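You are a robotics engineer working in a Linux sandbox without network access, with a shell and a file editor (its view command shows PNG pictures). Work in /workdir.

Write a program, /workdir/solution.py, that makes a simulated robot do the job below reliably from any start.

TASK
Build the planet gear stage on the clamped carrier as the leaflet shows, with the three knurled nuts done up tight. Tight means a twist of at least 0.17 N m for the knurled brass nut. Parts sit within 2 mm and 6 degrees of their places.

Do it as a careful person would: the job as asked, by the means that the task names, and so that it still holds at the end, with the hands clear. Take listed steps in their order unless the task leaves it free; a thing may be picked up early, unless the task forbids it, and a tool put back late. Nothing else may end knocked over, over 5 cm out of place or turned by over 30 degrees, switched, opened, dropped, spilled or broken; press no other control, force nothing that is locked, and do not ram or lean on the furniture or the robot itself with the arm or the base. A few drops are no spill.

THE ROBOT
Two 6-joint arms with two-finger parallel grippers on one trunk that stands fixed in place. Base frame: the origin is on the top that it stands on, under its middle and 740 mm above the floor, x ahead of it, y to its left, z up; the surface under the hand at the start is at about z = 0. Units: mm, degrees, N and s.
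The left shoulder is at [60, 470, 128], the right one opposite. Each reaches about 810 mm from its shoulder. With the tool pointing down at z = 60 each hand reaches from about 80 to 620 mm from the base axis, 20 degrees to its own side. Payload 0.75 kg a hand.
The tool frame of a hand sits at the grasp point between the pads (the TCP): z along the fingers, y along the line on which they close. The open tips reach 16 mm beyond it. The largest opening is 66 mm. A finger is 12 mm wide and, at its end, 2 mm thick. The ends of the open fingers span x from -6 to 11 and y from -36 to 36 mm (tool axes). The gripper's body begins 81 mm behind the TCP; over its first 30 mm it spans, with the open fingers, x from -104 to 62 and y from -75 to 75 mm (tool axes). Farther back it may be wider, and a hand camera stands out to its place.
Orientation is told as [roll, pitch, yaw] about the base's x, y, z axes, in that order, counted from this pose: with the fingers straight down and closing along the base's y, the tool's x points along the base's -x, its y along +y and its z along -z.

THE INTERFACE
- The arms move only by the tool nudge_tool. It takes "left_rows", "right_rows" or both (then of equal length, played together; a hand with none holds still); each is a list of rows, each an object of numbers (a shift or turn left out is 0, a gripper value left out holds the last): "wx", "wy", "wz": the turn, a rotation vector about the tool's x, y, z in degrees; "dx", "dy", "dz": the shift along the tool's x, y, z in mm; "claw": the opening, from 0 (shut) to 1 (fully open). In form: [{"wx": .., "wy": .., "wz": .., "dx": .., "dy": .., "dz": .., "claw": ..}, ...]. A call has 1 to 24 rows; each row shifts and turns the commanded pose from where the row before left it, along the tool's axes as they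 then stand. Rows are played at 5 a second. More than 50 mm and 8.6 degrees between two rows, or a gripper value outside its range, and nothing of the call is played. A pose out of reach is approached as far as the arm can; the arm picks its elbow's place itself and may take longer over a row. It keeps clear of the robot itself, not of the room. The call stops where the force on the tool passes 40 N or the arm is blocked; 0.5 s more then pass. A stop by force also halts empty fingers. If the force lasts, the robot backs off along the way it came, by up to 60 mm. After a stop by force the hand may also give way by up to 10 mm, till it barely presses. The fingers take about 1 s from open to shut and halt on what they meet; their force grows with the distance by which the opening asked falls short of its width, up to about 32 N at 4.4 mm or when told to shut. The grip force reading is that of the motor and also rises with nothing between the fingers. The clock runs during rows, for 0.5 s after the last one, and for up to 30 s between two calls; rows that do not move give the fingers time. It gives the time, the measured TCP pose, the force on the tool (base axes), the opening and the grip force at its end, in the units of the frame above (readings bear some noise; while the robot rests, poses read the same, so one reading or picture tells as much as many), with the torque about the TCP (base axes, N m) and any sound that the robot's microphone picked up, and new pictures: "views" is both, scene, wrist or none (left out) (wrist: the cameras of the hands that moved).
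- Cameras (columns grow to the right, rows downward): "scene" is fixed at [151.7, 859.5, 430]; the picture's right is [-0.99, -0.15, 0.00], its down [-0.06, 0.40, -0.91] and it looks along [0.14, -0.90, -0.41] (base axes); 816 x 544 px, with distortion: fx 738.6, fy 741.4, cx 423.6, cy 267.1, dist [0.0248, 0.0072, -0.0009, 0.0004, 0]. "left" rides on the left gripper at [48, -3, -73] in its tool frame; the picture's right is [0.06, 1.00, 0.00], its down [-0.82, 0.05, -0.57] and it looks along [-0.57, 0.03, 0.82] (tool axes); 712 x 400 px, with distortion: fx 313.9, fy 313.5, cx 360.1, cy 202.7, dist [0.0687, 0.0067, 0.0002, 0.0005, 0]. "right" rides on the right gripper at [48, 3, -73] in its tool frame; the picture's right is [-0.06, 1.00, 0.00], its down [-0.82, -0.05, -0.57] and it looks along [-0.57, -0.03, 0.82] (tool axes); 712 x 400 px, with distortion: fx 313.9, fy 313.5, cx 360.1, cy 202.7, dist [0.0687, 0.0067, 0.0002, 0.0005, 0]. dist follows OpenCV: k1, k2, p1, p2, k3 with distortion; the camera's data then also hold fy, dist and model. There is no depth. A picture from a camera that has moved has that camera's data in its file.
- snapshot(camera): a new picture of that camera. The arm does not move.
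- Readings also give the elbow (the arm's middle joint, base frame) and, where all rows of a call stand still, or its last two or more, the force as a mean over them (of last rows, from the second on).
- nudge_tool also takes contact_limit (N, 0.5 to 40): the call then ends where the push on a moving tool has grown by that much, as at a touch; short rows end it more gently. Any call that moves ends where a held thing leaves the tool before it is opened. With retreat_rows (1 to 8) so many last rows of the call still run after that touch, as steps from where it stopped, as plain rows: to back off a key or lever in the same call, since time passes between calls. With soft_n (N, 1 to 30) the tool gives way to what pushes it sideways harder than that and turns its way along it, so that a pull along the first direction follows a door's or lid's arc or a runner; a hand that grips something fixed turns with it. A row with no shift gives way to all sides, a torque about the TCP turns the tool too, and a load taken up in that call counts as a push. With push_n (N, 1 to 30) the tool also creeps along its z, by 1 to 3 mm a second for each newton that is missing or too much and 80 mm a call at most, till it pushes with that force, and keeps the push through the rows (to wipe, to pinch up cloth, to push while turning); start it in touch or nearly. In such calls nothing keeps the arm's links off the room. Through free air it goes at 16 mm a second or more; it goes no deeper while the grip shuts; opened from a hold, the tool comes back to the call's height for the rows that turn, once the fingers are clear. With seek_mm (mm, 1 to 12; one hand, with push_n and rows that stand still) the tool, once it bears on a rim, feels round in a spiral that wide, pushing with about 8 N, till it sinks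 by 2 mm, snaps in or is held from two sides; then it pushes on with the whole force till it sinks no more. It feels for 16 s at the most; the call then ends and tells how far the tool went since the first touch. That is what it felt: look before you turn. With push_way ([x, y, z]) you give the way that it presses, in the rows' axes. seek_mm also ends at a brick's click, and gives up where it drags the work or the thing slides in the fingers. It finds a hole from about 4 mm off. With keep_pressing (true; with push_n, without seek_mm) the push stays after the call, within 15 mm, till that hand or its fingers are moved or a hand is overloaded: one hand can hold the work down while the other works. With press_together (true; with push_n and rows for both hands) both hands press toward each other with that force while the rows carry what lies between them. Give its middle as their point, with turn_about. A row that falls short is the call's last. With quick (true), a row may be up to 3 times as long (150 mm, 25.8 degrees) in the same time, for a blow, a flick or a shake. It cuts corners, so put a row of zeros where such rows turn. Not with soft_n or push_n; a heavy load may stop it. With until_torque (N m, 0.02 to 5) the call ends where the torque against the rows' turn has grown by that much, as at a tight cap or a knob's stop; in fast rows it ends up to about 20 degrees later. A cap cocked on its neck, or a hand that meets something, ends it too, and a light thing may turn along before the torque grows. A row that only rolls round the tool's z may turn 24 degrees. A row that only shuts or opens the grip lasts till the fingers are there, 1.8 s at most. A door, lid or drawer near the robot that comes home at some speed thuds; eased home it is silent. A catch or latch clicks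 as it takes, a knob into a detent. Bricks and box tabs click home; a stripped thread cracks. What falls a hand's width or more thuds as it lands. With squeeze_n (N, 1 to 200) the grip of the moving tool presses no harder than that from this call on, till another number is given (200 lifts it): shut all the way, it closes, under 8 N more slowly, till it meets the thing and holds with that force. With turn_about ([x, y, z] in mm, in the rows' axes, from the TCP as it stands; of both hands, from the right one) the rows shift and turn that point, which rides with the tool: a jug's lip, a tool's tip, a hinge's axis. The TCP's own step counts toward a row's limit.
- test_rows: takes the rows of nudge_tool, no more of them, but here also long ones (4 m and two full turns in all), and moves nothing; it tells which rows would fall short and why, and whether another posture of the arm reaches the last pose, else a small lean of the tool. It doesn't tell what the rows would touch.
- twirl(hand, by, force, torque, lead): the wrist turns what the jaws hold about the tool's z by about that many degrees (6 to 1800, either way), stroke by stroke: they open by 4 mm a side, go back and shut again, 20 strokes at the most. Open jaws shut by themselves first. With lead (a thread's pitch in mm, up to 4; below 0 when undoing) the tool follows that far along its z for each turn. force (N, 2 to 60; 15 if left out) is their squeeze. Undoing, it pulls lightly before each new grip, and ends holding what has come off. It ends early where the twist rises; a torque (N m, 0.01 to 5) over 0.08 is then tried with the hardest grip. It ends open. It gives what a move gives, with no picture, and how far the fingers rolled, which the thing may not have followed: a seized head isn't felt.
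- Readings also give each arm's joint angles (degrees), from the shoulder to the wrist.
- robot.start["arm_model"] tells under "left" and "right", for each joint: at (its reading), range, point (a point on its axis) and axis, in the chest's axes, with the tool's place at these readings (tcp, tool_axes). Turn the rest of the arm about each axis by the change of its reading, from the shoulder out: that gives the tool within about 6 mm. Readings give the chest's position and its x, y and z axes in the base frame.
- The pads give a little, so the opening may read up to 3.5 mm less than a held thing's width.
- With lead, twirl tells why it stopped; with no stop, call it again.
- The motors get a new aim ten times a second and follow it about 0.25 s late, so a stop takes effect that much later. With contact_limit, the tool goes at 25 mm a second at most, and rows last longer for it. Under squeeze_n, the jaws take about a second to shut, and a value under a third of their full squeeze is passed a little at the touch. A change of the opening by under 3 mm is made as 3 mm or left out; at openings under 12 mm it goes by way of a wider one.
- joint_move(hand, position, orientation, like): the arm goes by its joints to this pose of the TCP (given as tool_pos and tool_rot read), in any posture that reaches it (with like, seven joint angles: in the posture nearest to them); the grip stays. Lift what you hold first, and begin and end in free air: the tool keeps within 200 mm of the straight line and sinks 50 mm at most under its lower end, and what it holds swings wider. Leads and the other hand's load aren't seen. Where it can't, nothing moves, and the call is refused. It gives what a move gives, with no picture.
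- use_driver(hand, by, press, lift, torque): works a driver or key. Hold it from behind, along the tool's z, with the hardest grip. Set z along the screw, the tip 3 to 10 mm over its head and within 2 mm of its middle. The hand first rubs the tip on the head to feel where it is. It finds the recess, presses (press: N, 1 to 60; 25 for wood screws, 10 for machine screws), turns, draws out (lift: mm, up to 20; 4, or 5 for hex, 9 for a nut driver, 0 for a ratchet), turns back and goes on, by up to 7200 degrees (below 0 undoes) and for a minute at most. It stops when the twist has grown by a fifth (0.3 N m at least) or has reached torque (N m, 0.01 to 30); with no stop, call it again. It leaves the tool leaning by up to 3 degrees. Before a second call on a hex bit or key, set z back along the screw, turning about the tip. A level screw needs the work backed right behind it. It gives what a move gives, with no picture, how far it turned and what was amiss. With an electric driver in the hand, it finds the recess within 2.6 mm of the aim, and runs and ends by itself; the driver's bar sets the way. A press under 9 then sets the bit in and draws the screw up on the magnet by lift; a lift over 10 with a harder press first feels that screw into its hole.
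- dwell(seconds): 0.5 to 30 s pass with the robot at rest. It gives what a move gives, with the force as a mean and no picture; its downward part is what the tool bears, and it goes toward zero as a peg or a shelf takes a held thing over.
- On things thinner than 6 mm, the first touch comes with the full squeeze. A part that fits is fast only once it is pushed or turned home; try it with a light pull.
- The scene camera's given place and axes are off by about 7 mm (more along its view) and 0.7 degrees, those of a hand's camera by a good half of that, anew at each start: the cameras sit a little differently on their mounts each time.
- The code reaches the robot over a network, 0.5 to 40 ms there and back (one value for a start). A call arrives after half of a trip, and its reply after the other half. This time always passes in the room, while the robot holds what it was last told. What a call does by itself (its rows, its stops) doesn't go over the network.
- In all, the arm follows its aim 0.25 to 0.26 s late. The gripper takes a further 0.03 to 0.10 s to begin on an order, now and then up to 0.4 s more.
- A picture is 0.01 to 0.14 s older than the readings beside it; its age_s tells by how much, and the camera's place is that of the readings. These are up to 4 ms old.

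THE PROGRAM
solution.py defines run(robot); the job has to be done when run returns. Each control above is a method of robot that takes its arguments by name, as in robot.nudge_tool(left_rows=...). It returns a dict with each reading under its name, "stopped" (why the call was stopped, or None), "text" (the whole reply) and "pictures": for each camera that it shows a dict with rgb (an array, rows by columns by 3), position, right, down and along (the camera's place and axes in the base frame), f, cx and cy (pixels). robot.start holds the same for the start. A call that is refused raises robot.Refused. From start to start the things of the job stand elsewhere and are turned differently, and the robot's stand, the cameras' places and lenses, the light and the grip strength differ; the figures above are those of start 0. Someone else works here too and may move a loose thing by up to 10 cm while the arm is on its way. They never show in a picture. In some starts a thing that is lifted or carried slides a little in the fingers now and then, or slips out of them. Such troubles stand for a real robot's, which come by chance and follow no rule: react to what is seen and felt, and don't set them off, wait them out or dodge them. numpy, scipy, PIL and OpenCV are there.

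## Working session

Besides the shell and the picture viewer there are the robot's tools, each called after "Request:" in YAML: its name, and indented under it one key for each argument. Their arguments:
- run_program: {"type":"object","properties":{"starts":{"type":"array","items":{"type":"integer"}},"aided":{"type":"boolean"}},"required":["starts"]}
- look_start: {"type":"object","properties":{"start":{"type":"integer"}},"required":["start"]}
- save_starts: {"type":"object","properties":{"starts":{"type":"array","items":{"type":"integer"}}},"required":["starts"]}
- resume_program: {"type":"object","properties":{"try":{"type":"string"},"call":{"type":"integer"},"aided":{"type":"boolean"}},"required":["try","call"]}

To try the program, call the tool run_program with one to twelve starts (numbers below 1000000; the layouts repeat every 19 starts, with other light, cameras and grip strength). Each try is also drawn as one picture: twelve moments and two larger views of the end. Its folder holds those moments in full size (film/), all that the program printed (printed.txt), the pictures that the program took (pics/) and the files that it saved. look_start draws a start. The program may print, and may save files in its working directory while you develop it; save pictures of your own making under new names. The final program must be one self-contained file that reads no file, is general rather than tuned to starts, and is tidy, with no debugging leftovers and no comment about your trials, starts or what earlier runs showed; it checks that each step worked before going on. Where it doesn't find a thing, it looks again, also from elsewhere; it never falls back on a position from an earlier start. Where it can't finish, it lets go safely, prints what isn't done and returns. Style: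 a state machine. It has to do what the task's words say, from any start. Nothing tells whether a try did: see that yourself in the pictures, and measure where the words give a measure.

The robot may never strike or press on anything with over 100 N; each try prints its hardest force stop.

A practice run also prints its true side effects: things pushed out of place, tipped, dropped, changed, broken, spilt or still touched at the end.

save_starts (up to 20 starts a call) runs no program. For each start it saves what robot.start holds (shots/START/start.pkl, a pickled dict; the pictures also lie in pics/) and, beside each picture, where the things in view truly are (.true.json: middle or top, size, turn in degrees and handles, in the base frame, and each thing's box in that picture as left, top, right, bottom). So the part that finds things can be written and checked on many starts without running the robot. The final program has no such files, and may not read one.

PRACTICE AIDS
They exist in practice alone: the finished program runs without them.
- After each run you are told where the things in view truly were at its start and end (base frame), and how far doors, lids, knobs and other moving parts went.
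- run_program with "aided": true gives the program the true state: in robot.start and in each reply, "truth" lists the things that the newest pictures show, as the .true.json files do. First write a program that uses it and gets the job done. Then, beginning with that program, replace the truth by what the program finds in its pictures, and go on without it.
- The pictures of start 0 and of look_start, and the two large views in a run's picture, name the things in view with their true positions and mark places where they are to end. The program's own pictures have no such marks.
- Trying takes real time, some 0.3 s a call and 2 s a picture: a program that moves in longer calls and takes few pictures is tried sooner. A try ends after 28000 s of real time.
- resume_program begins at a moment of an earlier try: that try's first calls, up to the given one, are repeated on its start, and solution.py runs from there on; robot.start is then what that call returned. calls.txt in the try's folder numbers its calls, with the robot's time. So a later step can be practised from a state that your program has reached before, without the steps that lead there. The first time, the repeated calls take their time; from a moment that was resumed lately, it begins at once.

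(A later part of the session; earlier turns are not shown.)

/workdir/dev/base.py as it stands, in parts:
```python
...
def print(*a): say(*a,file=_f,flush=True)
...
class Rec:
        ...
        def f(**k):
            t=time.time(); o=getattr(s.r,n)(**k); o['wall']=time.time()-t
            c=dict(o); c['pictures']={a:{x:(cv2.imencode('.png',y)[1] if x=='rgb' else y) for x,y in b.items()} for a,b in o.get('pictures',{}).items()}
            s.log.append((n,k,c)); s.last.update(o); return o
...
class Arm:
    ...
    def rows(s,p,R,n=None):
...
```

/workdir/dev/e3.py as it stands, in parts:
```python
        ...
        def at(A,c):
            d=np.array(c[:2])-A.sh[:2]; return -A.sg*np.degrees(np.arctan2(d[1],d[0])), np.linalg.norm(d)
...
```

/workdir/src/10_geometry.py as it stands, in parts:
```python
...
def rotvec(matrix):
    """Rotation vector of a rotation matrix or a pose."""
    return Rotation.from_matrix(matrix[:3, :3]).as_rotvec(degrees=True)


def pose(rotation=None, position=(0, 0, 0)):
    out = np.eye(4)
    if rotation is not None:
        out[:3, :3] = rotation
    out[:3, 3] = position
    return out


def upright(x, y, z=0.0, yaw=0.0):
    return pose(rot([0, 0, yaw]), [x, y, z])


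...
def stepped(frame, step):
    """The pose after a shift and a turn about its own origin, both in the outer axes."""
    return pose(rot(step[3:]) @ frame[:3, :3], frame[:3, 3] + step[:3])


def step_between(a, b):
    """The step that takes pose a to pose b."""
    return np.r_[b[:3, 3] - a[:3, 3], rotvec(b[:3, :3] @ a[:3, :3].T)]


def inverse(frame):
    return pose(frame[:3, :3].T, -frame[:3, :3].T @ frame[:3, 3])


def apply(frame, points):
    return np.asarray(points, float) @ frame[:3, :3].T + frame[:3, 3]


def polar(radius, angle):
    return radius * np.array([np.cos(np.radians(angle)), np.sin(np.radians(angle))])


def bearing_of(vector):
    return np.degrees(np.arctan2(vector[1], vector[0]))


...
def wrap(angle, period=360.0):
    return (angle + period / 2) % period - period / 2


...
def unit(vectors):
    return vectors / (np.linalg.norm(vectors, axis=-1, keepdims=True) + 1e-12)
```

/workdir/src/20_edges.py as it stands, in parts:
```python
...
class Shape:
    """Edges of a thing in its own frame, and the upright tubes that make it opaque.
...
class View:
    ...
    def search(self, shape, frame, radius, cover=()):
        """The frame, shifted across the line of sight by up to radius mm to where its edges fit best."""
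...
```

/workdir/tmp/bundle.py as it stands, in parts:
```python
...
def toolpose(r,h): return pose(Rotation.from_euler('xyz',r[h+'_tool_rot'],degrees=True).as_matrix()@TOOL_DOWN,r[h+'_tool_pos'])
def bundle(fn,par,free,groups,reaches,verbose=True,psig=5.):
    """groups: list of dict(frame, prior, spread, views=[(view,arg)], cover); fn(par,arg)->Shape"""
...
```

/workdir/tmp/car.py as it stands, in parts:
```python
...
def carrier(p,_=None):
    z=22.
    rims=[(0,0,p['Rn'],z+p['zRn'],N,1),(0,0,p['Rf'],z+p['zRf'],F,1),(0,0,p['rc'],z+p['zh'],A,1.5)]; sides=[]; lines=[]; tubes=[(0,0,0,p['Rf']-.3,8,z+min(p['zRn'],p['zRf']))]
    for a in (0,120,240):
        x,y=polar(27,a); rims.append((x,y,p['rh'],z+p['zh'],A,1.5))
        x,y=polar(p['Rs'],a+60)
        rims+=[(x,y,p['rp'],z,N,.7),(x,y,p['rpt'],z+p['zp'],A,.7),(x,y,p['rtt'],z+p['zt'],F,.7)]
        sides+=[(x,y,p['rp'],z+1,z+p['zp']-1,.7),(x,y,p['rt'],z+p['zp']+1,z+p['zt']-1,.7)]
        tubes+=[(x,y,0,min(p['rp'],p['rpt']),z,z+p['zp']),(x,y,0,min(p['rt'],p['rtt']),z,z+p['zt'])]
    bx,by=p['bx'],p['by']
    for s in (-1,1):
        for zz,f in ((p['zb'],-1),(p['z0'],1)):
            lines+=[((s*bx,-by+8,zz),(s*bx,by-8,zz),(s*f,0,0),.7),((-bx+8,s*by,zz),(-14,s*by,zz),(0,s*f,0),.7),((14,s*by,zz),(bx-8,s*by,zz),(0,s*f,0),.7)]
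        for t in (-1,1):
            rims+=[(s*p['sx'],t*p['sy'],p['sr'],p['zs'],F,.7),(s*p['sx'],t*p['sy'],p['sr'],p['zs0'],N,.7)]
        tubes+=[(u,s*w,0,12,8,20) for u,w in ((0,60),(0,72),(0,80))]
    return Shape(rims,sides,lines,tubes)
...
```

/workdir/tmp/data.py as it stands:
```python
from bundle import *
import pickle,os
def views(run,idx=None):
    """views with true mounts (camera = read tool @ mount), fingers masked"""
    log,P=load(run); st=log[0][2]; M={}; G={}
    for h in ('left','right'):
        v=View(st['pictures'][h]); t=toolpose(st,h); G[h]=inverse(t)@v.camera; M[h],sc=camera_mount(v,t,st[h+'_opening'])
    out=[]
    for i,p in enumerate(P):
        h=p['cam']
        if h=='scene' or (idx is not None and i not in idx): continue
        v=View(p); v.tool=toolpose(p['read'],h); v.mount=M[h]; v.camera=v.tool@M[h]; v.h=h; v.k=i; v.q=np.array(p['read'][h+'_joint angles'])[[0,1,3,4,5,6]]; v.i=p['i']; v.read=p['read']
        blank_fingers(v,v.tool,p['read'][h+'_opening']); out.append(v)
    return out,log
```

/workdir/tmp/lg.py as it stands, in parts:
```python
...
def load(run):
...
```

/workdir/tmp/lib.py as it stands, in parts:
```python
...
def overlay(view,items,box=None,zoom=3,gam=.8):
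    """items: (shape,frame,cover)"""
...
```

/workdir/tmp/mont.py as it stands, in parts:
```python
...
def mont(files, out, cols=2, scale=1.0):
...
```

View /workdir/tmp/a.png

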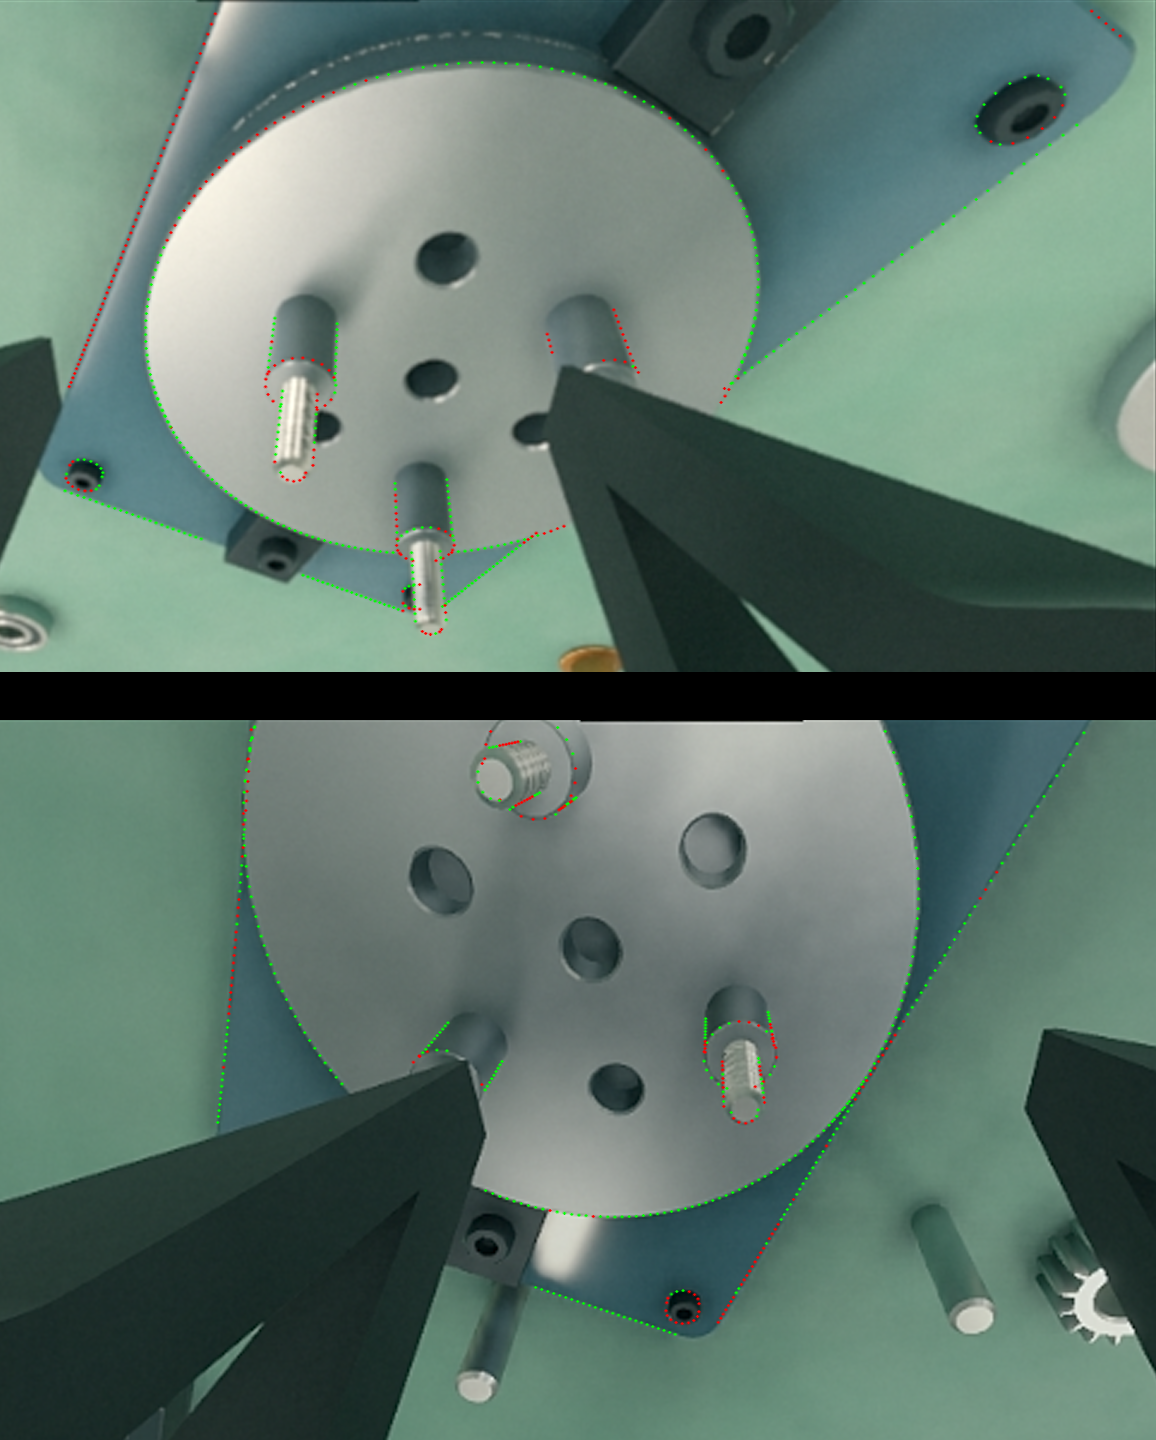

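```bash
cd /workdir && sed -i "s/tubes=\[(0,0,0,p\['Rf'\]-.3,8,z+min(p\['zRn'\],p\['zRf'\]))\]/tubes=[(0,0,0,56.5,8,z-1)]/" tmp/car.py && cat > tmp/car3.py <<'E'
from car import *
par=pickle.load(open('tmp/car2.pkl','rb')); par.update(zRn=0,zRf=0.,Rf=57.5,Rn=57.4,zh=-.4,rtt=2.7,zt=39.6,zp=19.7,rpt=5.8,zb=8,z0=-1.5)
fr=pickle.load(open('tmp/carfr.pkl','rb')); G=[]
for run in sorted({f[0] for f in fr}):
    F={k:f for r,k,f in fr if r==run}
    for v in views(run,F)[0]: G.append(dict(frame=F[v.k],prior=F[v.k],spread=[10,10,10,3,3,3],views=[(v,None)],run=run))
par=bundle(carrier,par,[k for k in par if k!='zRn'],G,[3,3,2,2,2,1.5,1.5,1.5,1.5,1.5],psig=1)
print(' '.join('%.2f'%(g['t']/g['w']) for g in G))
pickle.dump(par,open('tmp/car3.pkl','wb')); pickle.dump([(g['run'],g['views'][0][0].k,g['frame']) for g in G],open('tmp/carfr.pkl','wb'))
mont([overlay(G[k]['views'][0][0],[(carrier(par),G[k]['frame'])],b,5) for k,b in ((3,(290,10,540,160)),(18,(220,0,470,150)))],'tmp/a.png',1)
E
rm -f tmp/a.png; time python tmp/car3.py
```

```text
score 0.61 rms 0.24 Rn=57.270(0.03) Rf=57.150(0.05) zRf=0.217(0.08) rc=5.294(0.02) rh=5.236(0.01) zh=-0.794(0.04) Rs=28.911(0.02) rp=5.828(0.01) rpt=6.031(0.02) zp=19.518(0.06) rt=2.977(0.01) rtt=2.846(0.05) zt=38.763(0.10) bx=62.885(0.04) by=90.632(0.06) zb=8.163(0.07) z0=-2.802(0.27) sx=51.705(0.05) sy=79.612(0.06) sr=4.281(0.03) zs=11.553(0.10) zs0=8.385(0.09)
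0.63 0.58 0.66 0.66 0.56 0.53 0.57 0.61 0.57 0.61 0.63 0.63 0.61 0.63 0.63 0.69 0.57 0.63 0.58 0.60 0.61 0.54 0.69 0.61 0.62 0.67 0.65 0.58 0.57 0.61 0.65 0.66 0.64 0.64 0.63 0.63 0.61 0.66 0.60 0.61 0.60 0.62 0.61 0.58 0.53 0.60 0.58 0.59 0.59 0.61 0.66 0.63 0.59 0.67 0.65 0.65 0.64
real	0m31.270s
user	0m30.977s
sys	0m0.508s
```

View /workdir/tmp/a.png

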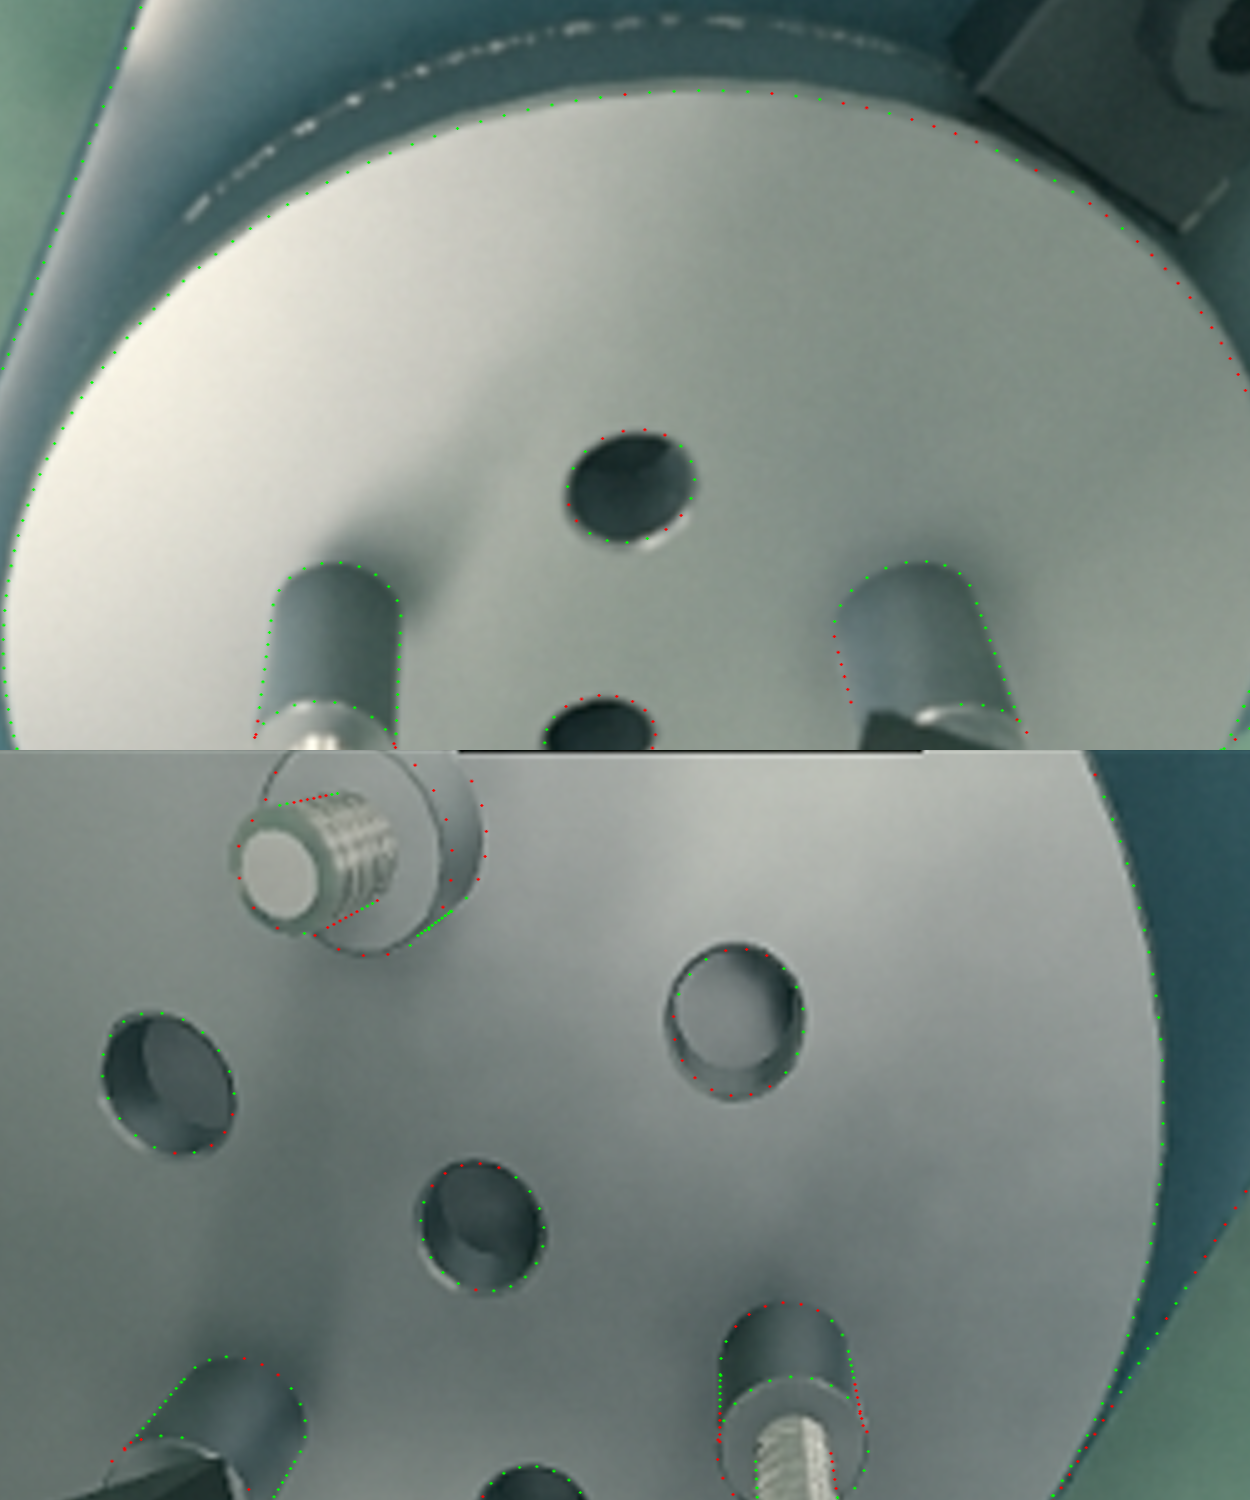

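```bash
cd /workdir
cat > tmp/arm1.py <<'E'
from data import *
from scipy.optimize import least_squares
J=[0,1,3,4,5,6]
class K:
    def __init__(s,st,h):
        m=st['arm_model'][h]; s.at=np.array(m['at'])[J]; s.ax=unit(np.array(m['axis'])[J]); s.pt=np.array(m['point'])[J]+st['chest position']; s.T=pose(Rotation.from_matrix(np.array(m['tool_axes']).T).as_matrix(),np.array(m['tcp'])+st['chest position'])
    def fk(s,q):
        T=np.eye(4); A=[];P=[]
        for i in range(6):
            A.append(T[:3,:3]@s.ax[i]);P.append(apply(T,s.pt[i])); r=rot(s.ax[i]*(q[i]-s.at[i])); T=T@pose(r,s.pt[i]-r@s.pt[i])
        T=T@s.T; A=np.array(A);P=np.array(P)
        return T,np.vstack([np.radians(np.cross(A,T[:3,3]-P).T),A.T]),A,P
    def grav(s,q):
        T,Jm,A,P=s.fk(q); w=T[:3,3]-199.7*T[:3,2]
        M=[(1,.8,P[1]+.7*(P[2]-P[1])),(2,.32,P[2]+.35*(w-P[2])),(3,.41,P[2]+.85*(w-P[2])),(4,.12,w+45*T[:3,2]),(5,.45,w+105*T[:3,2]+8*T[:3,0])]
        return np.array([sum(A[j]@np.cross((p-P[j])/1000,[0,0,-9.81*m]) for i,m,p in M if i>=j) for j in range(6)])
if __name__=='__main__':
  fr=pickle.load(open('tmp/carfr.pkl','rb')); D={}
  for run in sorted({f[0] for f in fr}):
    F={k:f for r,k,f in fr if r==run}; V,log=views(run,F); st=log[0][2]; k={h:K(st,h) for h in ('left','right')}
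    D[run]=[dict(h=v.h,k=v.k,q=v.q,tool=v.tool,rel=inverse(F[v.k])@v.tool,J=k[v.h].fk(v.q)[1],g=k[v.h].grav(v.q),fk=k[v.h].fk(v.q)[0]) for v in V]
  pickle.dump(D,open('tmp/armd.pkl','wb'))
  print(st['arm_model']['left'])
E
python tmp/arm1.py; cat > tmp/arm2.py <<'E'
from arm1 import *
D=pickle.load(open('tmp/armd.pkl','rb'))
for run,L in D.items():
    def res(x,show=False):
        C=upright(*x[:4]); out=[]
        for d in L:
            o=x[4:14] if d['h']=='left' else x[14:24]
            dq=o[:6]+np.r_[0,o[6:10],0]*d['g']
            e=step_between(d['tool'],C@d['rel'])
            if show: print(d['h'][0],d['k'],d['q'].round(0),'g',d['g'][1:5],'dq',np.linalg.solve(d['J'],e),'res',e-d['J']@dq)
            out.append((e-d['J']@dq)*[1,1,1,2,2,2])
        return np.r_[np.ravel(out),x[4:]*.1]
    r=least_squares(res,np.r_[336,-30,0,0,np.zeros(20)]); print(run,r.x[:4],'\n',r.x[4:14],'\n',r.x[14:], r.fun[:-20].reshape(-1,6).std(0)/[1,1,1,2,2,2])
    if run=='004_start0': res(r.x,True)
E
python tmp/arm2.py
```

```text
{'at': [50.14, 5.92, 0.0, 81.1, 0.0, 93.88, 49.92], 'range': [[-175.0, 175.0], [-104.0, 70.0], [0.0, 0.0], [2.0, 178.0], [-175.0, 175.0], [-105.0, 126.0], [-175.0, 175.0]], 'point': [[60.0, 470.0, -48.0], [60.0, 470.0, 0.0], [60.0, 470.0, 0.0], [117.8, 400.8, 292.3], [245.8, 247.5, 302.7], [309.8, 170.8, 307.9], [308.8, 172.1, 203.2]], 'axis': [[0.0, 0.0, -1.0], [0.7676, 0.641, 0.0], [0.0, 0.0, 0.0], [0.7676, 0.641, 0.0], [-0.6401, 0.7665, -0.052], [0.7676, 0.641, 0.0], [0.0101, -0.0121, 0.9999]], 'slides': [False, False, False, False, False, False, False], 'tcp': [307.9, 173.2, 108.2], 'tool_axes': [[-1.0, 0.003, 0.0094], [0.0031, 0.9999, 0.0121], [-0.0093, 0.0121, -0.9999]]}
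004_start0 [339.58 -27.78   0.34   0.11] 
 [-1.49  1.31 -4.76  3.18 -0.08 -3.64 -0.13  1.41 -0.   -0.17] 
 [ 0.05  1.3  -4.06 -1.85 -0.57  3.67 -0.1   1.35 -0.8  -0.65] [0.51 0.29 0.32 0.11 0.15 0.1 ]
l 27 [62.  3. 95.  0. 83. -0.] g [ 4.34  2.96 -0.   -0.04] dq [-1.59  0.84 -0.73  3.14 -0.13 -3.68] res [ 1.12 -0.4   0.15 -0.09 -0.09  0.05]
l 28 [63. 23. 77. -0. 77.  0.] g [ 6.12  2.98  0.   -0.  ] dq [-1.47  0.4  -0.21  3.14 -0.6  -3.69] res [ 0.14 -0.2  -0.75 -0.24 -0.17 -0.08]
l 29 [62. 38. 58. -0. 85.  0.] g [ 7.18  2.97  0.   -0.04] dq [-1.47  0.35 -0.47  3.18 -0.16 -3.62] res [-0.2   0.01 -0.17 -0.02 -0.01 -0.  ]
l 30 [63. 30. 75.  0. 62. -0.] g [6.71 3.   0.   0.08] dq [-1.49  0.3  -0.34  3.17 -0.25 -3.67] res [-0.12  0.3   0.37 -0.09 -0.06 -0.03]
l 31 [62. 38. 59.  0. 85. 60.] g [ 7.19  2.99 -0.03 -0.03] dq [-1.43  0.23 -0.28  3.05 -0.32 -3.53] res [-0.12  0.11  0.08 -0.06 -0.18  0.03]
l 32 [ 62.  40.  54.   0.  87. 120.] g [ 7.4   3.03 -0.03  0.01] dq [-1.63  0.16 -0.22  3.38 -0.23 -3.93] res [ 0.32  0.69  0.4  -0.16  0.16 -0.14]
l 34 [ 58.  40.  58.  12.  86. -65.] g [ 7.29  2.96 -0.07 -0.05] dq [-1.53  0.33 -0.51  3.38 -0.03 -3.74] res [-0.44  0.17  0.2  -0.07  0.2  -0.04]
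l 35 [  64.   40.   56.    0.   86. -120.] g [ 7.35  3.01  0.03 -0.  ] dq [-1.35  0.23 -0.27  2.99 -0.18 -3.38] res [-0.83  0.21 -0.03  0.09 -0.17  0.1 ]
l 36 [ 62.  39.  58.  -0.  85. -60.] g [ 7.29  2.97  0.03 -0.04] dq [-1.52  0.28 -0.43  3.31 -0.12 -3.67] res [-0.33  0.23  0.11 -0.06  0.12  0.01]
l 37 [62. 39. 58. -0. 85. -0.] g [ 7.27  2.95  0.   -0.06] dq [-1.45  0.39 -0.6   3.14 -0.08 -3.54] res [-0.13 -0.08 -0.16  0.03 -0.04  0.06]
l 38 [62. 39. 55. -0. 89. -0.] g [ 7.26  2.96  0.   -0.06] dq [-1.54  0.53 -0.87  3.28  0.21 -3.78] res [ 0.11  0.02  0.1   0.08  0.16 -0.09]
l 39 [62. 39. 58. -0. 85. -0.] g [ 7.25  2.96  0.   -0.05] dq [-1.5   0.42 -0.67  3.22 -0.02 -3.64] res [-0.04 -0.08 -0.07  0.01  0.05  0.01]
l 40 [61. 39. 58. -0. 85. -0.] g [ 7.25  2.96  0.   -0.05] dq [-1.47  0.34 -0.52  3.2  -0.19 -3.57] res [-0.14 -0.16 -0.11 -0.07 -0.02  0.05]
l 41 [61. 39. 58.  0. 85. -0.] g [ 7.24  2.95  0.   -0.05] dq [-1.48  0.47 -0.72  3.16  0.03 -3.61] res [ 0.01 -0.03 -0.27  0.08  0.02  0.02]
l 42 [63. 14. 93. -0. 65.  0.] g [5.3  2.93 0.   0.04] dq [-1.56  0.68 -0.73  3.18 -0.06 -3.66] res [ 0.66 -0.09  0.16 -0.02 -0.02  0.05]
r 43 [61. -1. 99.  0. 82. -0.] g [ 3.96  2.95  0.   -0.04] dq [-0.1   0.97 -0.23 -1.75 -0.61  3.59] res [ 0.95  0.63  0.38  0.19  0.02 -0.08]
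r 44 [62. 18. 84.  0. 75.  0.] g [ 5.69  2.97  0.   -0.  ] dq [-0.03  0.64  0.18 -1.72 -0.92  3.5 ] res [ 0.24  0.04 -0.52  0.23  0.01  0.06]
r 45 [61. 32. 68.  0. 81. -0.] g [ 6.78  2.94  0.   -0.05] dq [ 0.06  0.49  0.1  -1.79 -0.7   3.73] res [-0.33 -0.07  0.12  0.11  0.01 -0.07]
r 47 [ 60.  32.  68.  -0.  81. -60.] g [ 6.8   2.96  0.03 -0.03] dq [-0.04  0.66 -0.23 -1.62 -0.32  3.18] res [-0.15 -0.03  0.4   0.02  0.28  0.35]
r 48 [  61.   35.   64.   -0.   83. -120.] g [7.02 3.01 0.03 0.01] dq [ 0.31  0.17  0.71 -2.25 -1.11  3.88] res [-1.33 -0.34  0.05  0.03 -0.44  0.1 ]
r 49 [ 57.  35.  67.  12.  82. -67.] g [ 6.94  2.93 -0.07 -0.05] dq [ 0.07  0.78 -0.47 -1.78 -0.11  3.74] res [-0.22  0.13  0.33 -0.2   0.16  0.03]
r 50 [ 66.  34.  67. -12.  83.  66.] g [ 6.91  2.93  0.07 -0.05] dq [ 0.03  0.51  0.19 -1.97 -0.81  3.87] res [ 0.28 -0.41 -0.69  0.07 -0.1  -0.16]
r 51 [ 62.  34.  66.   0.  82. 120.] g [ 6.96  2.99 -0.03  0.  ] dq [ 0.04  0.45  0.15 -1.86 -0.65  3.75] res [ 0.02 -0.46  0.34  0.02 -0.06 -0.09]
r 52 [60. 34. 67.  0. 81. 60.] g [ 6.91  2.94 -0.03 -0.04] dq [ 0.11  0.33  0.42 -2.   -1.02  3.7 ] res [-0.2  -0.42 -0.28  0.12 -0.26  0.06]
r 58 [ 61.   9. 100.  -0.  63.  -0.] g [4.87 2.91 0.   0.04] dq [-0.08  0.9  -0.24 -1.72 -0.6   3.61] res [ 0.72  0.23 -0.14  0.07  0.09 -0.11]
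004_start10 [337.69 -28.38   0.74  -0.13] 
 [-1.95  0.66 -2.78  5.46 -0.63  1.82 -0.1   0.97  1.12  0.4 ] 
 [ 0.63  1.62 -1.34 -3.34  0.85 -0.45 -0.11  0.23  1.24  1.99] [0.25 0.23 0.14 0.16 0.16 0.09]
004_start13 [332.16 -23.53  -1.93   0.37] 
 [ 0.09  1.31 -0.15 -1.65  1.04  1.59 -0.12  0.11 -1.51  1.67] 
 [ 2.17  1.92  1.3  -4.69 -0.39 -2.24 -0.16 -0.72 -0.22  1.92] [0.21 0.19 0.16 0.15 0.15 0.08]
```

```bash
cd /workdir && cat dev/e3.py && cat > tmp/st.py <<'E'
from arm1 import *
for run,h in (('005_start10','left'),('005_start13','right')):
    log,P=load(run); k=K(log[0][2],h); rows=[]
    for n,a,o in log:
        if 'cq' in a:
            q=np.array(o[h+'_joint angles'])[J]; T=toolpose(o,h)
            rows.append((np.array(a['cq']),q))
    C=np.array([r[0] for r in rows]); Q=np.array([r[1] for r in rows]); print(run,len(C),C[0],Q[0])
    d=np.diff(C,axis=0); js=abs(d).argmax(1)
    for j in range(6):
        ii=np.where(js==j)[0]+1
        print(j,'cmd ',' '.join('%5.1f'%x for x in C[ii,j]-C[0,j])); print(j,'read',' '.join('%5.1f'%x for x in Q[ii,j]-C[0,j]))
E
python tmp/st.py
```

```text
def run(robot):
    r=Rec(robot); t0=time.time(); x0=r.start['left_tool_pos'][0]
    try:
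        L=Arm(r,'left'); Rr=Arm(r,'right')
        Rr.jm(*Rr.polar(0,300,200)); L.jm(*L.polar(0,300,200))
        def at(A,c):
            d=np.array(c[:2])-A.sh[:2]; return -A.sg*np.degrees(np.arctan2(d[1],d[0])), np.linalg.norm(d)
        if abs(x0-277.2)<2 or abs(x0-327.2)<2:
            if x0<300: todo=[(L,(408,383),39),(L,(289,178),16),(L,(184,338),19),(Rr,(397,-341),54),(Rr,(298,-384),22),(Rr,(284,-204),8),(Rr,(138,-270),18)]
            else:
                T={}
                for t in r.start['truth']: T.setdefault(t['name'],[]).append(t['centre'][:2])
                todo=[(Rr,T['carrier top plate'][0],17),(Rr,T['toothed ring gear'][0],18),(Rr,T['sun gear shaft'][0],54)]
            for A,c,h in todo:
                az,rr=at(A,c)
                A.jm(*A.polar(az,rr,150))
                for (dr,z,roll,pitch) in [(0,h+45,0,0),(0,h+25,0,0),(0,h+25,70,0),(0,h+25,-70,0),(35,h+35,0,12),(-30,h+35,0,-25),(-45,max(h*.7,0)+35,0,-42)]:
                    p,R=A.polar(az,rr+dr,z+4,roll,pitch)
                    if A.jm(p,R): r.snapshot(camera=A.h)
                A.jm(*A.polar(az,rr-20,150))
        else:
            A,c=(L,(330,-15)) if x0>320 else (Rr,(335,-75))
            az,rr=at(A,c); A.jm(*A.polar(az,rr-15,150)); A.jm(*A.polar(az,rr-15,112)); q0=A.cq.copy()
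            for j,st in enumerate((.1,.3,.3,.2,.2,.2)):
                q=q0.copy()
                for d in [1]*5+[-1]*10+[1]*7+[-2]:
                    q[j]+=d*st; p,R,_=A.k.fk(q); o=A.play(A.rows(p,R),views='wrist'); r.log[-1][1]['cq']=A.cq.copy()
    finally:
        r.save(); print(time.time()-t0)
005_start10 138 [61.   40.54 50.51 -0.   88.98 -0.04] [61.1 41.3 50.9 -0.1 89.   0.1]
0 cmd    0.1   0.2   0.3   0.4   0.3   0.2   0.1   0.0  -0.1  -0.2  -0.3  -0.4  -0.5  -0.6  -0.5  -0.4  -0.3  -0.2  -0.1   0.0   0.1  -0.1
0 read   0.1   0.1   0.1   0.1   0.1   0.1   0.1   0.1   0.1   0.0  -0.2  -0.3  -0.4  -0.5  -0.5  -0.5  -0.5  -0.5  -0.4  -0.1  -0.1  -0.1
1 cmd    0.3   0.6   0.9   1.2   1.5   1.2   0.9   0.6   0.3   0.0  -0.3  -0.6  -0.9  -1.2  -1.5  -1.2  -0.9  -0.6  -0.3   0.0   0.3   0.6   0.0
1 read   0.9   1.3   1.4   1.6   2.0   2.1   2.1   2.1   2.1   2.1   2.1   1.9   1.7   1.5   0.8   0.8   0.8   0.8   0.8   0.8   1.1   1.2   1.4
2 cmd    0.3   0.6   0.9   1.2   1.5   1.2   0.9   0.6   0.3  -0.0  -0.3  -0.6  -0.9  -1.2  -1.5  -1.2  -0.9  -0.6  -0.3  -0.0   0.3   0.6  -0.0
2 read   0.2   0.4   1.2   1.3   1.6   1.6   1.7   1.3   0.7   0.7   0.5   0.5  -0.2  -1.0  -1.1  -1.0  -0.6  -0.3  -0.2   0.5   1.0   1.5   1.1
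3 cmd    0.2   0.4   0.6   0.8   1.0   0.8   0.6   0.4   0.2  -0.0  -0.2  -0.4  -0.6  -0.8  -1.0  -0.8  -0.6  -0.4  -0.2  -0.0   0.2   0.4  -0.0
3 read  -0.1  -0.1   0.3   0.8   0.8   0.8   0.6   0.6   0.3   0.3   0.1  -0.2  -0.4  -0.6  -0.8  -0.8  -0.8  -0.7  -0.3  -0.2  -0.2   0.2   0.0
4 cmd    0.2   0.4   0.6   0.8   1.0   0.8   0.6   0.4   0.2   0.0  -0.2  -0.4  -0.6  -0.8  -1.0  -0.8  -0.6  -0.4  -0.2   0.0   0.2   0.4   0.0
4 read  -0.1  -0.1   0.5   0.5   0.5   0.6   0.5   0.5   0.5   0.5   0.0   0.0  -0.5  -0.5  -1.1  -1.2  -0.7  -0.7  -0.8  -0.7   0.4   0.0   0.1
5 cmd    0.2   0.4   0.6   0.8   1.0   0.8   0.6   0.4   0.2   0.0  -0.2  -0.4  -0.6  -0.8  -1.0  -0.8  -0.6  -0.4  -0.2  -0.0   0.2   0.4   0.0
5 read   0.0   0.0   0.3   0.3   0.6   0.6   0.6   0.6   0.3   0.3   0.0  -0.4  -0.4  -0.8  -0.8  -0.8  -0.8  -0.6  -0.6  -0.6  -0.3   0.0   0.0
005_start13 138 [55.25 23.47 79.57 -0.   77.   -0.05] [55.1 23.9 79.4  0.  77.4 -0.1]
0 cmd    0.1   0.2   0.3   0.4   0.3   0.2   0.1   0.0  -0.1  -0.2  -0.3  -0.4  -0.5  -0.6  -0.5  -0.4  -0.3  -0.2  -0.1   0.0   0.1  -0.1
0 read  -0.0  -0.0  -0.0   0.2   0.2   0.2   0.2   0.1   0.1  -0.1  -0.1  -0.1  -0.2  -0.3  -0.3  -0.3  -0.3  -0.3  -0.2  -0.2  -0.2  -0.2
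1 cmd    0.3   0.6   0.9   1.2   1.5   1.2   0.9   0.6   0.3   0.0  -0.3  -0.6  -0.9  -1.2  -1.5  -1.2  -0.9  -0.6  -0.3   0.0   0.3   0.6   0.0
1 read   0.7   0.7   1.2   1.5   1.7   1.7   1.7   1.7   1.7   1.7   1.6   1.3   0.9   0.7   0.4   0.4   0.3   0.3   0.3   0.4   0.7   0.8   0.9
2 cmd    0.3   0.6   0.9   1.2   1.5   1.2   0.9   0.6   0.3  -0.0  -0.3  -0.6  -0.9  -1.2  -1.5  -1.2  -0.9  -0.6  -0.3  -0.0   0.3   0.6  -0.0
2 read   0.4   0.9   1.2   1.5   1.6   1.6   1.5   1.4   1.0   0.8   0.5   0.4  -0.2  -0.4  -0.7  -0.7  -0.7  -0.4  -0.4   0.2   0.4   0.6   0.6
3 cmd    0.2   0.4   0.6   0.8   1.0   0.8   0.6   0.4   0.2  -0.0  -0.2  -0.4  -0.6  -0.8  -1.0  -0.8  -0.6  -0.4  -0.2  -0.0   0.2   0.4  -0.0
3 read   0.2   0.2   0.4   0.5   0.7   0.7   0.7   0.6   0.6   0.1   0.0   0.0   0.0  -0.6  -0.8  -0.8  -0.7  -0.7  -0.7  -0.1  -0.1   0.1   0.2
4 cmd    0.2   0.4   0.6   0.8   1.0   0.8   0.6   0.4   0.2   0.0  -0.2  -0.4  -0.6  -0.8  -1.0  -0.8  -0.6  -0.4  -0.2   0.0   0.2   0.4   0.0
4 read  -0.1  -0.1   0.7   0.7   0.7   0.7   0.8   0.7   0.7  -0.0  -0.0  -0.1  -0.1  -0.8  -0.8  -0.8  -0.8  -0.6  -0.6  -0.3  -0.2  -0.0   0.2
5 cmd    0.2   0.4   0.6   0.8   1.0   0.8   0.6   0.4   0.2   0.0  -0.2  -0.4  -0.6  -0.8  -1.0  -0.8  -0.6  -0.4  -0.2  -0.0   0.2   0.4   0.0
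5 read   0.2   0.2   0.7   0.8   0.8   0.8   0.8   0.8   0.4   0.4   0.2   0.2  -0.0  -0.9  -0.9  -0.9  -0.9  -0.5  -0.4  -0.2  -0.2   0.3   0.3
```

```bash
cd /workdir && cat > src/50_kinematics.py <<'E'
# ---------------------------------------------------------------- kinematics and calibration

HANDS = ('left', 'right')
JOINTS = [0, 1, 3, 4, 5, 6]     # waist, shoulder, elbow, forearm roll, wrist pitch, wrist roll
WAIST_LIMIT = 76.0              # beyond it the arm would meet the trunk
HAND_LENGTH = 199.7             # from the wrist to the TCP


class Chain:
    """The kinematics of one arm, for joint angles as its motors read them."""

    def __init__(self, start, hand):
        model = start['arm_model'][hand]
        chest = pose(np.array(start['chest axes']).T, start['chest position'])
        self.zero = np.array(model['at'])[JOINTS]
        self.axes = unit(np.array(model['axis'])[JOINTS]) @ chest[:3, :3].T
        self.points = apply(chest, np.array(model['point'])[JOINTS])
        self.tool = chest @ pose(Rotation.from_matrix(np.array(model['tool_axes']).T).as_matrix(), model['tcp'])
        self.low, self.high = (np.array(model['range'])[JOINTS] + (6, -6)).T
        self.high[0], self.low[2] = WAIST_LIMIT, 20.0
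        self.shoulder = self.points[1]

    def links(self, angles):
        """The tool's pose, and each joint's axis and a point on it."""
        frame, axes, points = np.eye(4), [], []
        for axis, point, turn in zip(self.axes, self.points, angles - self.zero):
            axes.append(frame[:3, :3] @ axis)
            points.append(frame[:3, :3] @ point + frame[:3, 3])
            rotation = rot(axis * turn)
            frame = frame @ pose(rotation, point - rotation @ point)
        return frame @ self.tool, np.array(axes), np.array(points)

    def forward(self, angles):
        return self.links(angles)[0]

    def rates(self, angles, about=None):
        """The tool's step (told about a point, else the TCP) for a degree of each joint."""
        tool, axes, points = self.links(angles)
        about = tool[:3, 3] if about is None else about
        return np.vstack([np.radians(np.cross(axes, about - points)).T, axes.T])

    def load(self, angles):
        """About the torque (N m) that the arm's own weight puts on each joint."""
        tool, axes, points = self.links(angles)
        wrist = tool[:3, 3] - HAND_LENGTH * tool[:3, 2]
        masses = [(1, 0.8, 0.3 * points[1] + 0.7 * points[2]), (2, 0.73, 0.37 * points[2] + 0.63 * wrist),
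                  (5, 0.57, wrist + 92 * tool[:3, 2])]
        return np.array([sum(axes[joint] @ np.cross(at - points[joint], -0.00981 * mass * UP)
                             for last, mass, at in masses if joint <= last) for joint in range(6)])

    def solve(self, target, near=None):
        """Joint angles that give the pose, or None if it's out of reach."""
        if near is None:
            wrist = target[:3, 3] - HAND_LENGTH * target[:3, 2]
            turn = bearing_of(wrist - self.shoulder) - bearing_of(self.points[4] - self.shoulder)
            near = np.array([wrap(self.zero[0] + self.axes[0, 2] * turn), 15, 95, 0, 70, 0])
            near[5] = rotvec(target[:3, :3] @ self.forward(near)[:3, :3].T) @ self.links(near)[1][5]
        angles = np.array(near, float)
        for _ in range(25):
            miss = step_between(self.forward(angles), target)
            if abs(miss).max() < 0.01:
                return angles
            rates = self.rates(angles)
            change = np.linalg.solve(rates.T @ rates + 1e-3 * np.eye(6), rates.T @ miss)
            angles += change * min(1.0, 25 / abs(change).max())
        return None

    def allows(self, angles):
        return angles is not None and bool(np.all((self.low <= angles) & (angles <= self.high)))


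class Calibration:
    """Kalman filter for how far each joint truly stands from its reading, and for the carrier's place.

    Each arm has six offsets and three compliances (shoulder, elbow, wrist pitch).
    """

    ARM = {'left': slice(0, 9), 'right': slice(9, 18)}
    CARRIER = slice(18, 22)
    DRIFT = np.array([0.05, 0.07, 0.1, 0.15, 0.15, 0.1])     # offsets' wander over 30 degrees of travel

    def __init__(self):
        self.state = np.r_[[0, 0.8, 0, 0, 0, 0, -0.11, 0, 0] * 2, 0, 0, 0, 0]
        self.covariance = np.diag(np.r_[[1.5, 1.0, 1.2, 4.0, 1.2, 3.5, 0.06, 0.3, 0.6] * 2, 30, 30, 3, 10] ** 2)

    @property
    def carrier(self):
        return upright(*self.state[self.CARRIER])

    @property
    def table(self):
        return self.state[self.CARRIER][2]

    @staticmethod
    def terms(chain, angles):
        return np.c_[np.eye(6), np.diag(chain.load(angles))[:, [1, 2, 4]]]

    def error(self, hand, chain, angles):
        return self.terms(chain, angles) @ self.state[self.ARM[hand]]

    def travelled(self, hand, change):
        at = np.arange(6) + self.ARM[hand].start
        self.covariance[at, at] += self.DRIFT ** 2 * min(abs(change).max() / 30, 1.5)

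    def sensitivity(self, hand, chain, angles, frame, on_carrier):
        """How the seen pose of a thing, on the table or on the carrier, changes with the state."""
        rates = np.zeros((6, len(self.state)))
        true_angles = angles + self.error(hand, chain, angles)
        rates[:, self.ARM[hand]] = -chain.rates(true_angles, frame[:3, 3]) @ self.terms(chain, angles)
        rates[2, self.CARRIER.start + 2] = 1
        if on_carrier:
            rates[[0, 1, 5], self.CARRIER.start + np.array([0, 1, 3])] = 1
        return rates

    def spread(self, rates, scatter):
        return rates @ self.covariance @ rates.T + np.diag(np.square(scatter))

    def update(self, rates, spread, step, info):
        """Takes in a fit that moved a thing by step from where it was expected within spread."""
        stiffness = np.linalg.inv(spread)
        gain = self.covariance @ rates.T @ stiffness
        self.state = self.state + gain @ step
        self.covariance = self.covariance - gain @ (spread - np.linalg.inv(info + stiffness)) @ gain.T


E
cat > src/40_shapes.py <<'E'
# ---------------------------------------------------------------- the carrier and the parts

DISC = 22.0                                   # height of the carrier's disc over the table
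PIN_ANGLES, PIN_CIRCLE = (0, 120, 240), 27.0
STUD_ANGLES, STUD_CIRCLE = (60, 180, 300), 28.95
ALL, NEAR, FAR = Shape.ALL, Shape.NEAR, Shape.FAR


def carrier_shape():
    """The carrier, about the point of the table under its middle; x points at a pin's hole."""
    rims = [(0, 0, 57.25, DISC, ALL, 1), (0, 0, 5.28, DISC - 0.6, ALL, 1.5)]
    sides, lines, tubes = [], [], [(0, 0, 0, 56.5, 8, DISC - 1)]
    for pin, stud in zip(PIN_ANGLES, STUD_ANGLES):
        rims.append((*polar(PIN_CIRCLE, pin), 5.25, DISC - 0.6, ALL, 1.5))
        x, y = polar(STUD_CIRCLE, stud)
        rims += [(x, y, 5.85, DISC, NEAR, 0.7), (x, y, 6.0, DISC + 19.5, ALL, 0.5), (x, y, 2.85, DISC + 38.8, FAR, 0.5)]
        sides += [(x, y, 5.85, DISC + 1, DISC + 18, 0.7), (x, y, 3.0, DISC + 21, DISC + 38, 0.7)]
        tubes += [(x, y, 0, 5.8, DISC, DISC + 19.5), (x, y, 0, 2.85, DISC, DISC + 38.8)]
    for a in (-1, 1):
        lines.append(((62.9 * a, -82, 8.2), (62.9 * a, 82, 8.2), (-a, 0, 0), 0.7))
        tubes += [(0, a * y, 0, 12, 8, 20) for y in (60, 72, 80)]
        for b in (-1, 1):
            lines.append(((14 * b, 90.6 * a, 8.2), (55 * b, 90.6 * a, 8.2), (0, -a, 0), 0.7))
            rims += [(51.7 * a, 79.6 * b, 4.3, 11.6, FAR, 0.7), (51.7 * a, 79.6 * b, 4.3, 8.4, NEAR, 0.7)]
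    return Shape(rims, sides, lines, tubes)


CARRIER = carrier_shape()


E
cat > tmp/ekf.py <<'E'
from data import *
def true_tool(cal,ch,v): return ch.forward(v.q+cal.error(v.h,ch,v.q))@inverse(ch.forward(v.q))@v.tool
def see(cal,ch,v,wide):
    v.camera=true_tool(cal,ch,v)@v.mount; fr=cal.carrier
    H=cal.sensitivity(v.h,ch,v.q,fr,True); S=cal.spread(H,[.25,.25,.25,.12,.12,.08])
    if wide:
        fits=[v.fit(CARRIER,v.search(CARRIER,stepped(fr,np.r_[0,0,dz,0,0,y]),45),S,reaches=(10,8,6,4,3,2,2),prior=fr) for dz in (-10,0,10) for y in (-6,0,6)]
        f=max(fits,key=lambda f:f.score)
    else: f=v.fit(CARRIER,fr,S,reaches=(8,5,3,2,2))
    s=step_between(fr,f.pose); 
    if f.score>.45: cal.update(H,S,s,f.info)
    return f,s,S
def calibrate(run,idx,show=False,cal=None):
    V,log=views(run,idx); ch={h:Chain(log[0][2],h) for h in HANDS}; last={}
    if cal is None: cal=Calibration(); cal.state[18:20]=(336,-28)
    for v in V:
        if v.h in last: cal.travelled(v.h,v.q-last[v.h])
        f,s,S=see(cal,ch[v.h],v,v.h not in last); last[v.h]=v.q
        if show: print(v.h[0],v.k,'%.2f'%f.score,s,'sd',np.sqrt(np.diag(S)))
        v.innov=s; v.fitted=f
    return cal,ch,V
if __name__=='__main__':
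    cal,ch,V=calibrate('004_start0',range(27,59),True); print(cal.state); print(np.sqrt(np.diag(cal.covariance)))
    pickle.dump((cal.state,cal.covariance),open('tmp/cal0.pkl','wb'))
E
time python tmp/ekf.py
```

```text
l 27 0.68 [15.2  13.34  0.45  1.7  -2.66  1.68] sd [41.2  35.66 17.25  2.67  3.66 10.72]
l 28 0.19 [-1.52 -1.34  1.79 -0.29  0.19 -0.01] sd [6.56 2.66 2.42 0.33 0.46 0.27]
l 29 0.07 [-0.   -0.06 -0.91  0.02  0.07  0.02] sd [8.28 3.82 3.55 0.4  0.38 0.29]
l 30 0.03 [-0.04  0.13  0.13  0.    0.02 -0.  ] sd [9.87 4.22 3.18 0.46 0.85 0.31]
l 31 0.06 [-0.9   0.15 -0.94 -0.04  0.1  -0.01] sd [8.27 4.34 3.8  0.49 0.46 0.33]
l 32 0.07 [-0.41  0.12 -0.59 -0.06  0.03 -0.2 ] sd [8.97 4.47 4.1  0.54 0.5  0.36]
l 33 0.05 [-0.93  0.03  0.05 -0.06  0.05  0.09] sd [8.06 4.93 4.24 0.7  0.58 0.41]
l 34 0.08 [-0.55  0.19  0.74 -0.    0.14  0.07] sd [9.02 3.86 4.41 0.94 0.65 0.45]
l 35 0.08 [ 0.29 -0.44 -0.22  0.15 -0.1  -0.  ] sd [8.97 4.36 4.5  0.68 0.59 0.43]
l 36 0.07 [ 0.03  0.34  0.59  0.15 -0.09  0.01] sd [8.56 5.06 4.62 0.71 0.63 0.46]
l 37 0.09 [-0.97 -0.55 -0.34  0.01  0.18  0.21] sd [8.57 5.16 4.75 0.74 0.66 0.48]
l 38 0.08 [-0.39 -0.57 -0.12 -0.24  0.07  0.1 ] sd [8.59 5.2  4.75 0.75 0.66 0.48]
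l 39 0.08 [-0.82 -0.12  0.07  0.02  0.15  0.11] sd [8.6  5.19 4.76 0.75 0.66 0.48]
l 40 0.08 [-0.48 -0.05 -0.86 -0.03  0.06  0.13] sd [8.54 5.33 4.76 0.74 0.66 0.48]
l 41 0.09 [-0.64  0.6   0.31  0.03  0.14 -0.01] sd [8.52 5.3  4.76 0.75 0.66 0.48]
l 42 0.65 [-4.18 -2.91 -0.46 -0.18  0.43  0.01] sd [6.18 4.33 4.39 0.75 0.84 0.51]
r 43 0.71 [-10.56   9.54   1.43   0.75   1.6    3.64] sd [29.46 20.76 15.84  2.7   3.62  4.35]
r 44 0.67 [ 2.78  0.09  1.52 -0.01 -0.02 -0.03] sd [3.13 2.26 2.01 0.33 0.34 0.25]
r 45 0.68 [ 0.25  0.34 -0.83  0.    0.04  0.04] sd [0.83 0.88 1.   0.25 0.24 0.17]
r 46 0.73 [-0.31  0.41 -0.29 -0.03  0.04  0.03] sd [0.85 0.99 0.84 0.24 0.23 0.16]
r 47 0.64 [ 0.71 -0.1   0.21  0.06 -0.1  -0.14] sd [1.19 1.29 1.11 0.28 0.26 0.18]
r 48 0.65 [ 0.28  0.7   0.55  0.12  0.1  -0.07] sd [1.16 1.23 1.08 0.28 0.25 0.19]
r 49 0.65 [-0.22 -0.79 -0.66 -0.07 -0.06  0.03] sd [1.14 1.18 1.08 0.28 0.26 0.21]
r 50 0.66 [-1.13  0.46  0.32 -0.06  0.23  0.15] sd [1.13 1.27 1.11 0.29 0.25 0.23]
r 51 0.75 [ 0.33  0.22 -0.26 -0.03  0.02 -0.01] sd [1.15 1.23 1.09 0.27 0.25 0.19]
r 52 0.67 [ 0.09 -0.4  -0.02 -0.1   0.07  0.01] sd [1.13 1.2  1.08 0.27 0.25 0.19]
r 53 0.66 [ 0.24 -0.23  0.05  0.04 -0.08  0.04] sd [1.12 1.2  1.08 0.27 0.25 0.19]
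r 54 0.67 [ 0.25 -0.1  -0.25  0.05 -0.04 -0.03] sd [0.48 0.49 0.46 0.16 0.17 0.13]
r 55 0.67 [-0.1   0.02 -0.04  0.03  0.01 -0.02] sd [0.44 0.46 0.43 0.15 0.16 0.12]
r 56 0.67 [-0.02 -0.19  0.02  0.02 -0.06  0.02] sd [0.34 0.34 0.34 0.14 0.14 0.1 ]
r 57 0.67 [-0.08  0.18 -0.04  0.01 -0.06  0.01] sd [0.31 0.31 0.31 0.14 0.14 0.1 ]
r 58 0.64 [-0.57 -0.66 -0.67 -0.08  0.03  0.03] sd [1.02 1.24 1.33 0.25 0.22 0.16]
[ -1.13   0.54   0.25   3.06  -0.19  -2.98  -0.12   0.03   0.02   0.64   1.52  -0.44  -1.8   -0.29   4.2   -0.11  -0.03   0.09 335.34 -24.61   0.82   0.26]
[0.46 0.6  0.91 0.26 0.52 0.96 0.06 0.26 0.6  0.41 0.42 0.76 0.1  0.34 0.26 0.03 0.24 0.53 3.25 2.15 1.74 0.46]
real	0m4.003s
user	0m3.892s
sys	0m0.251s
```

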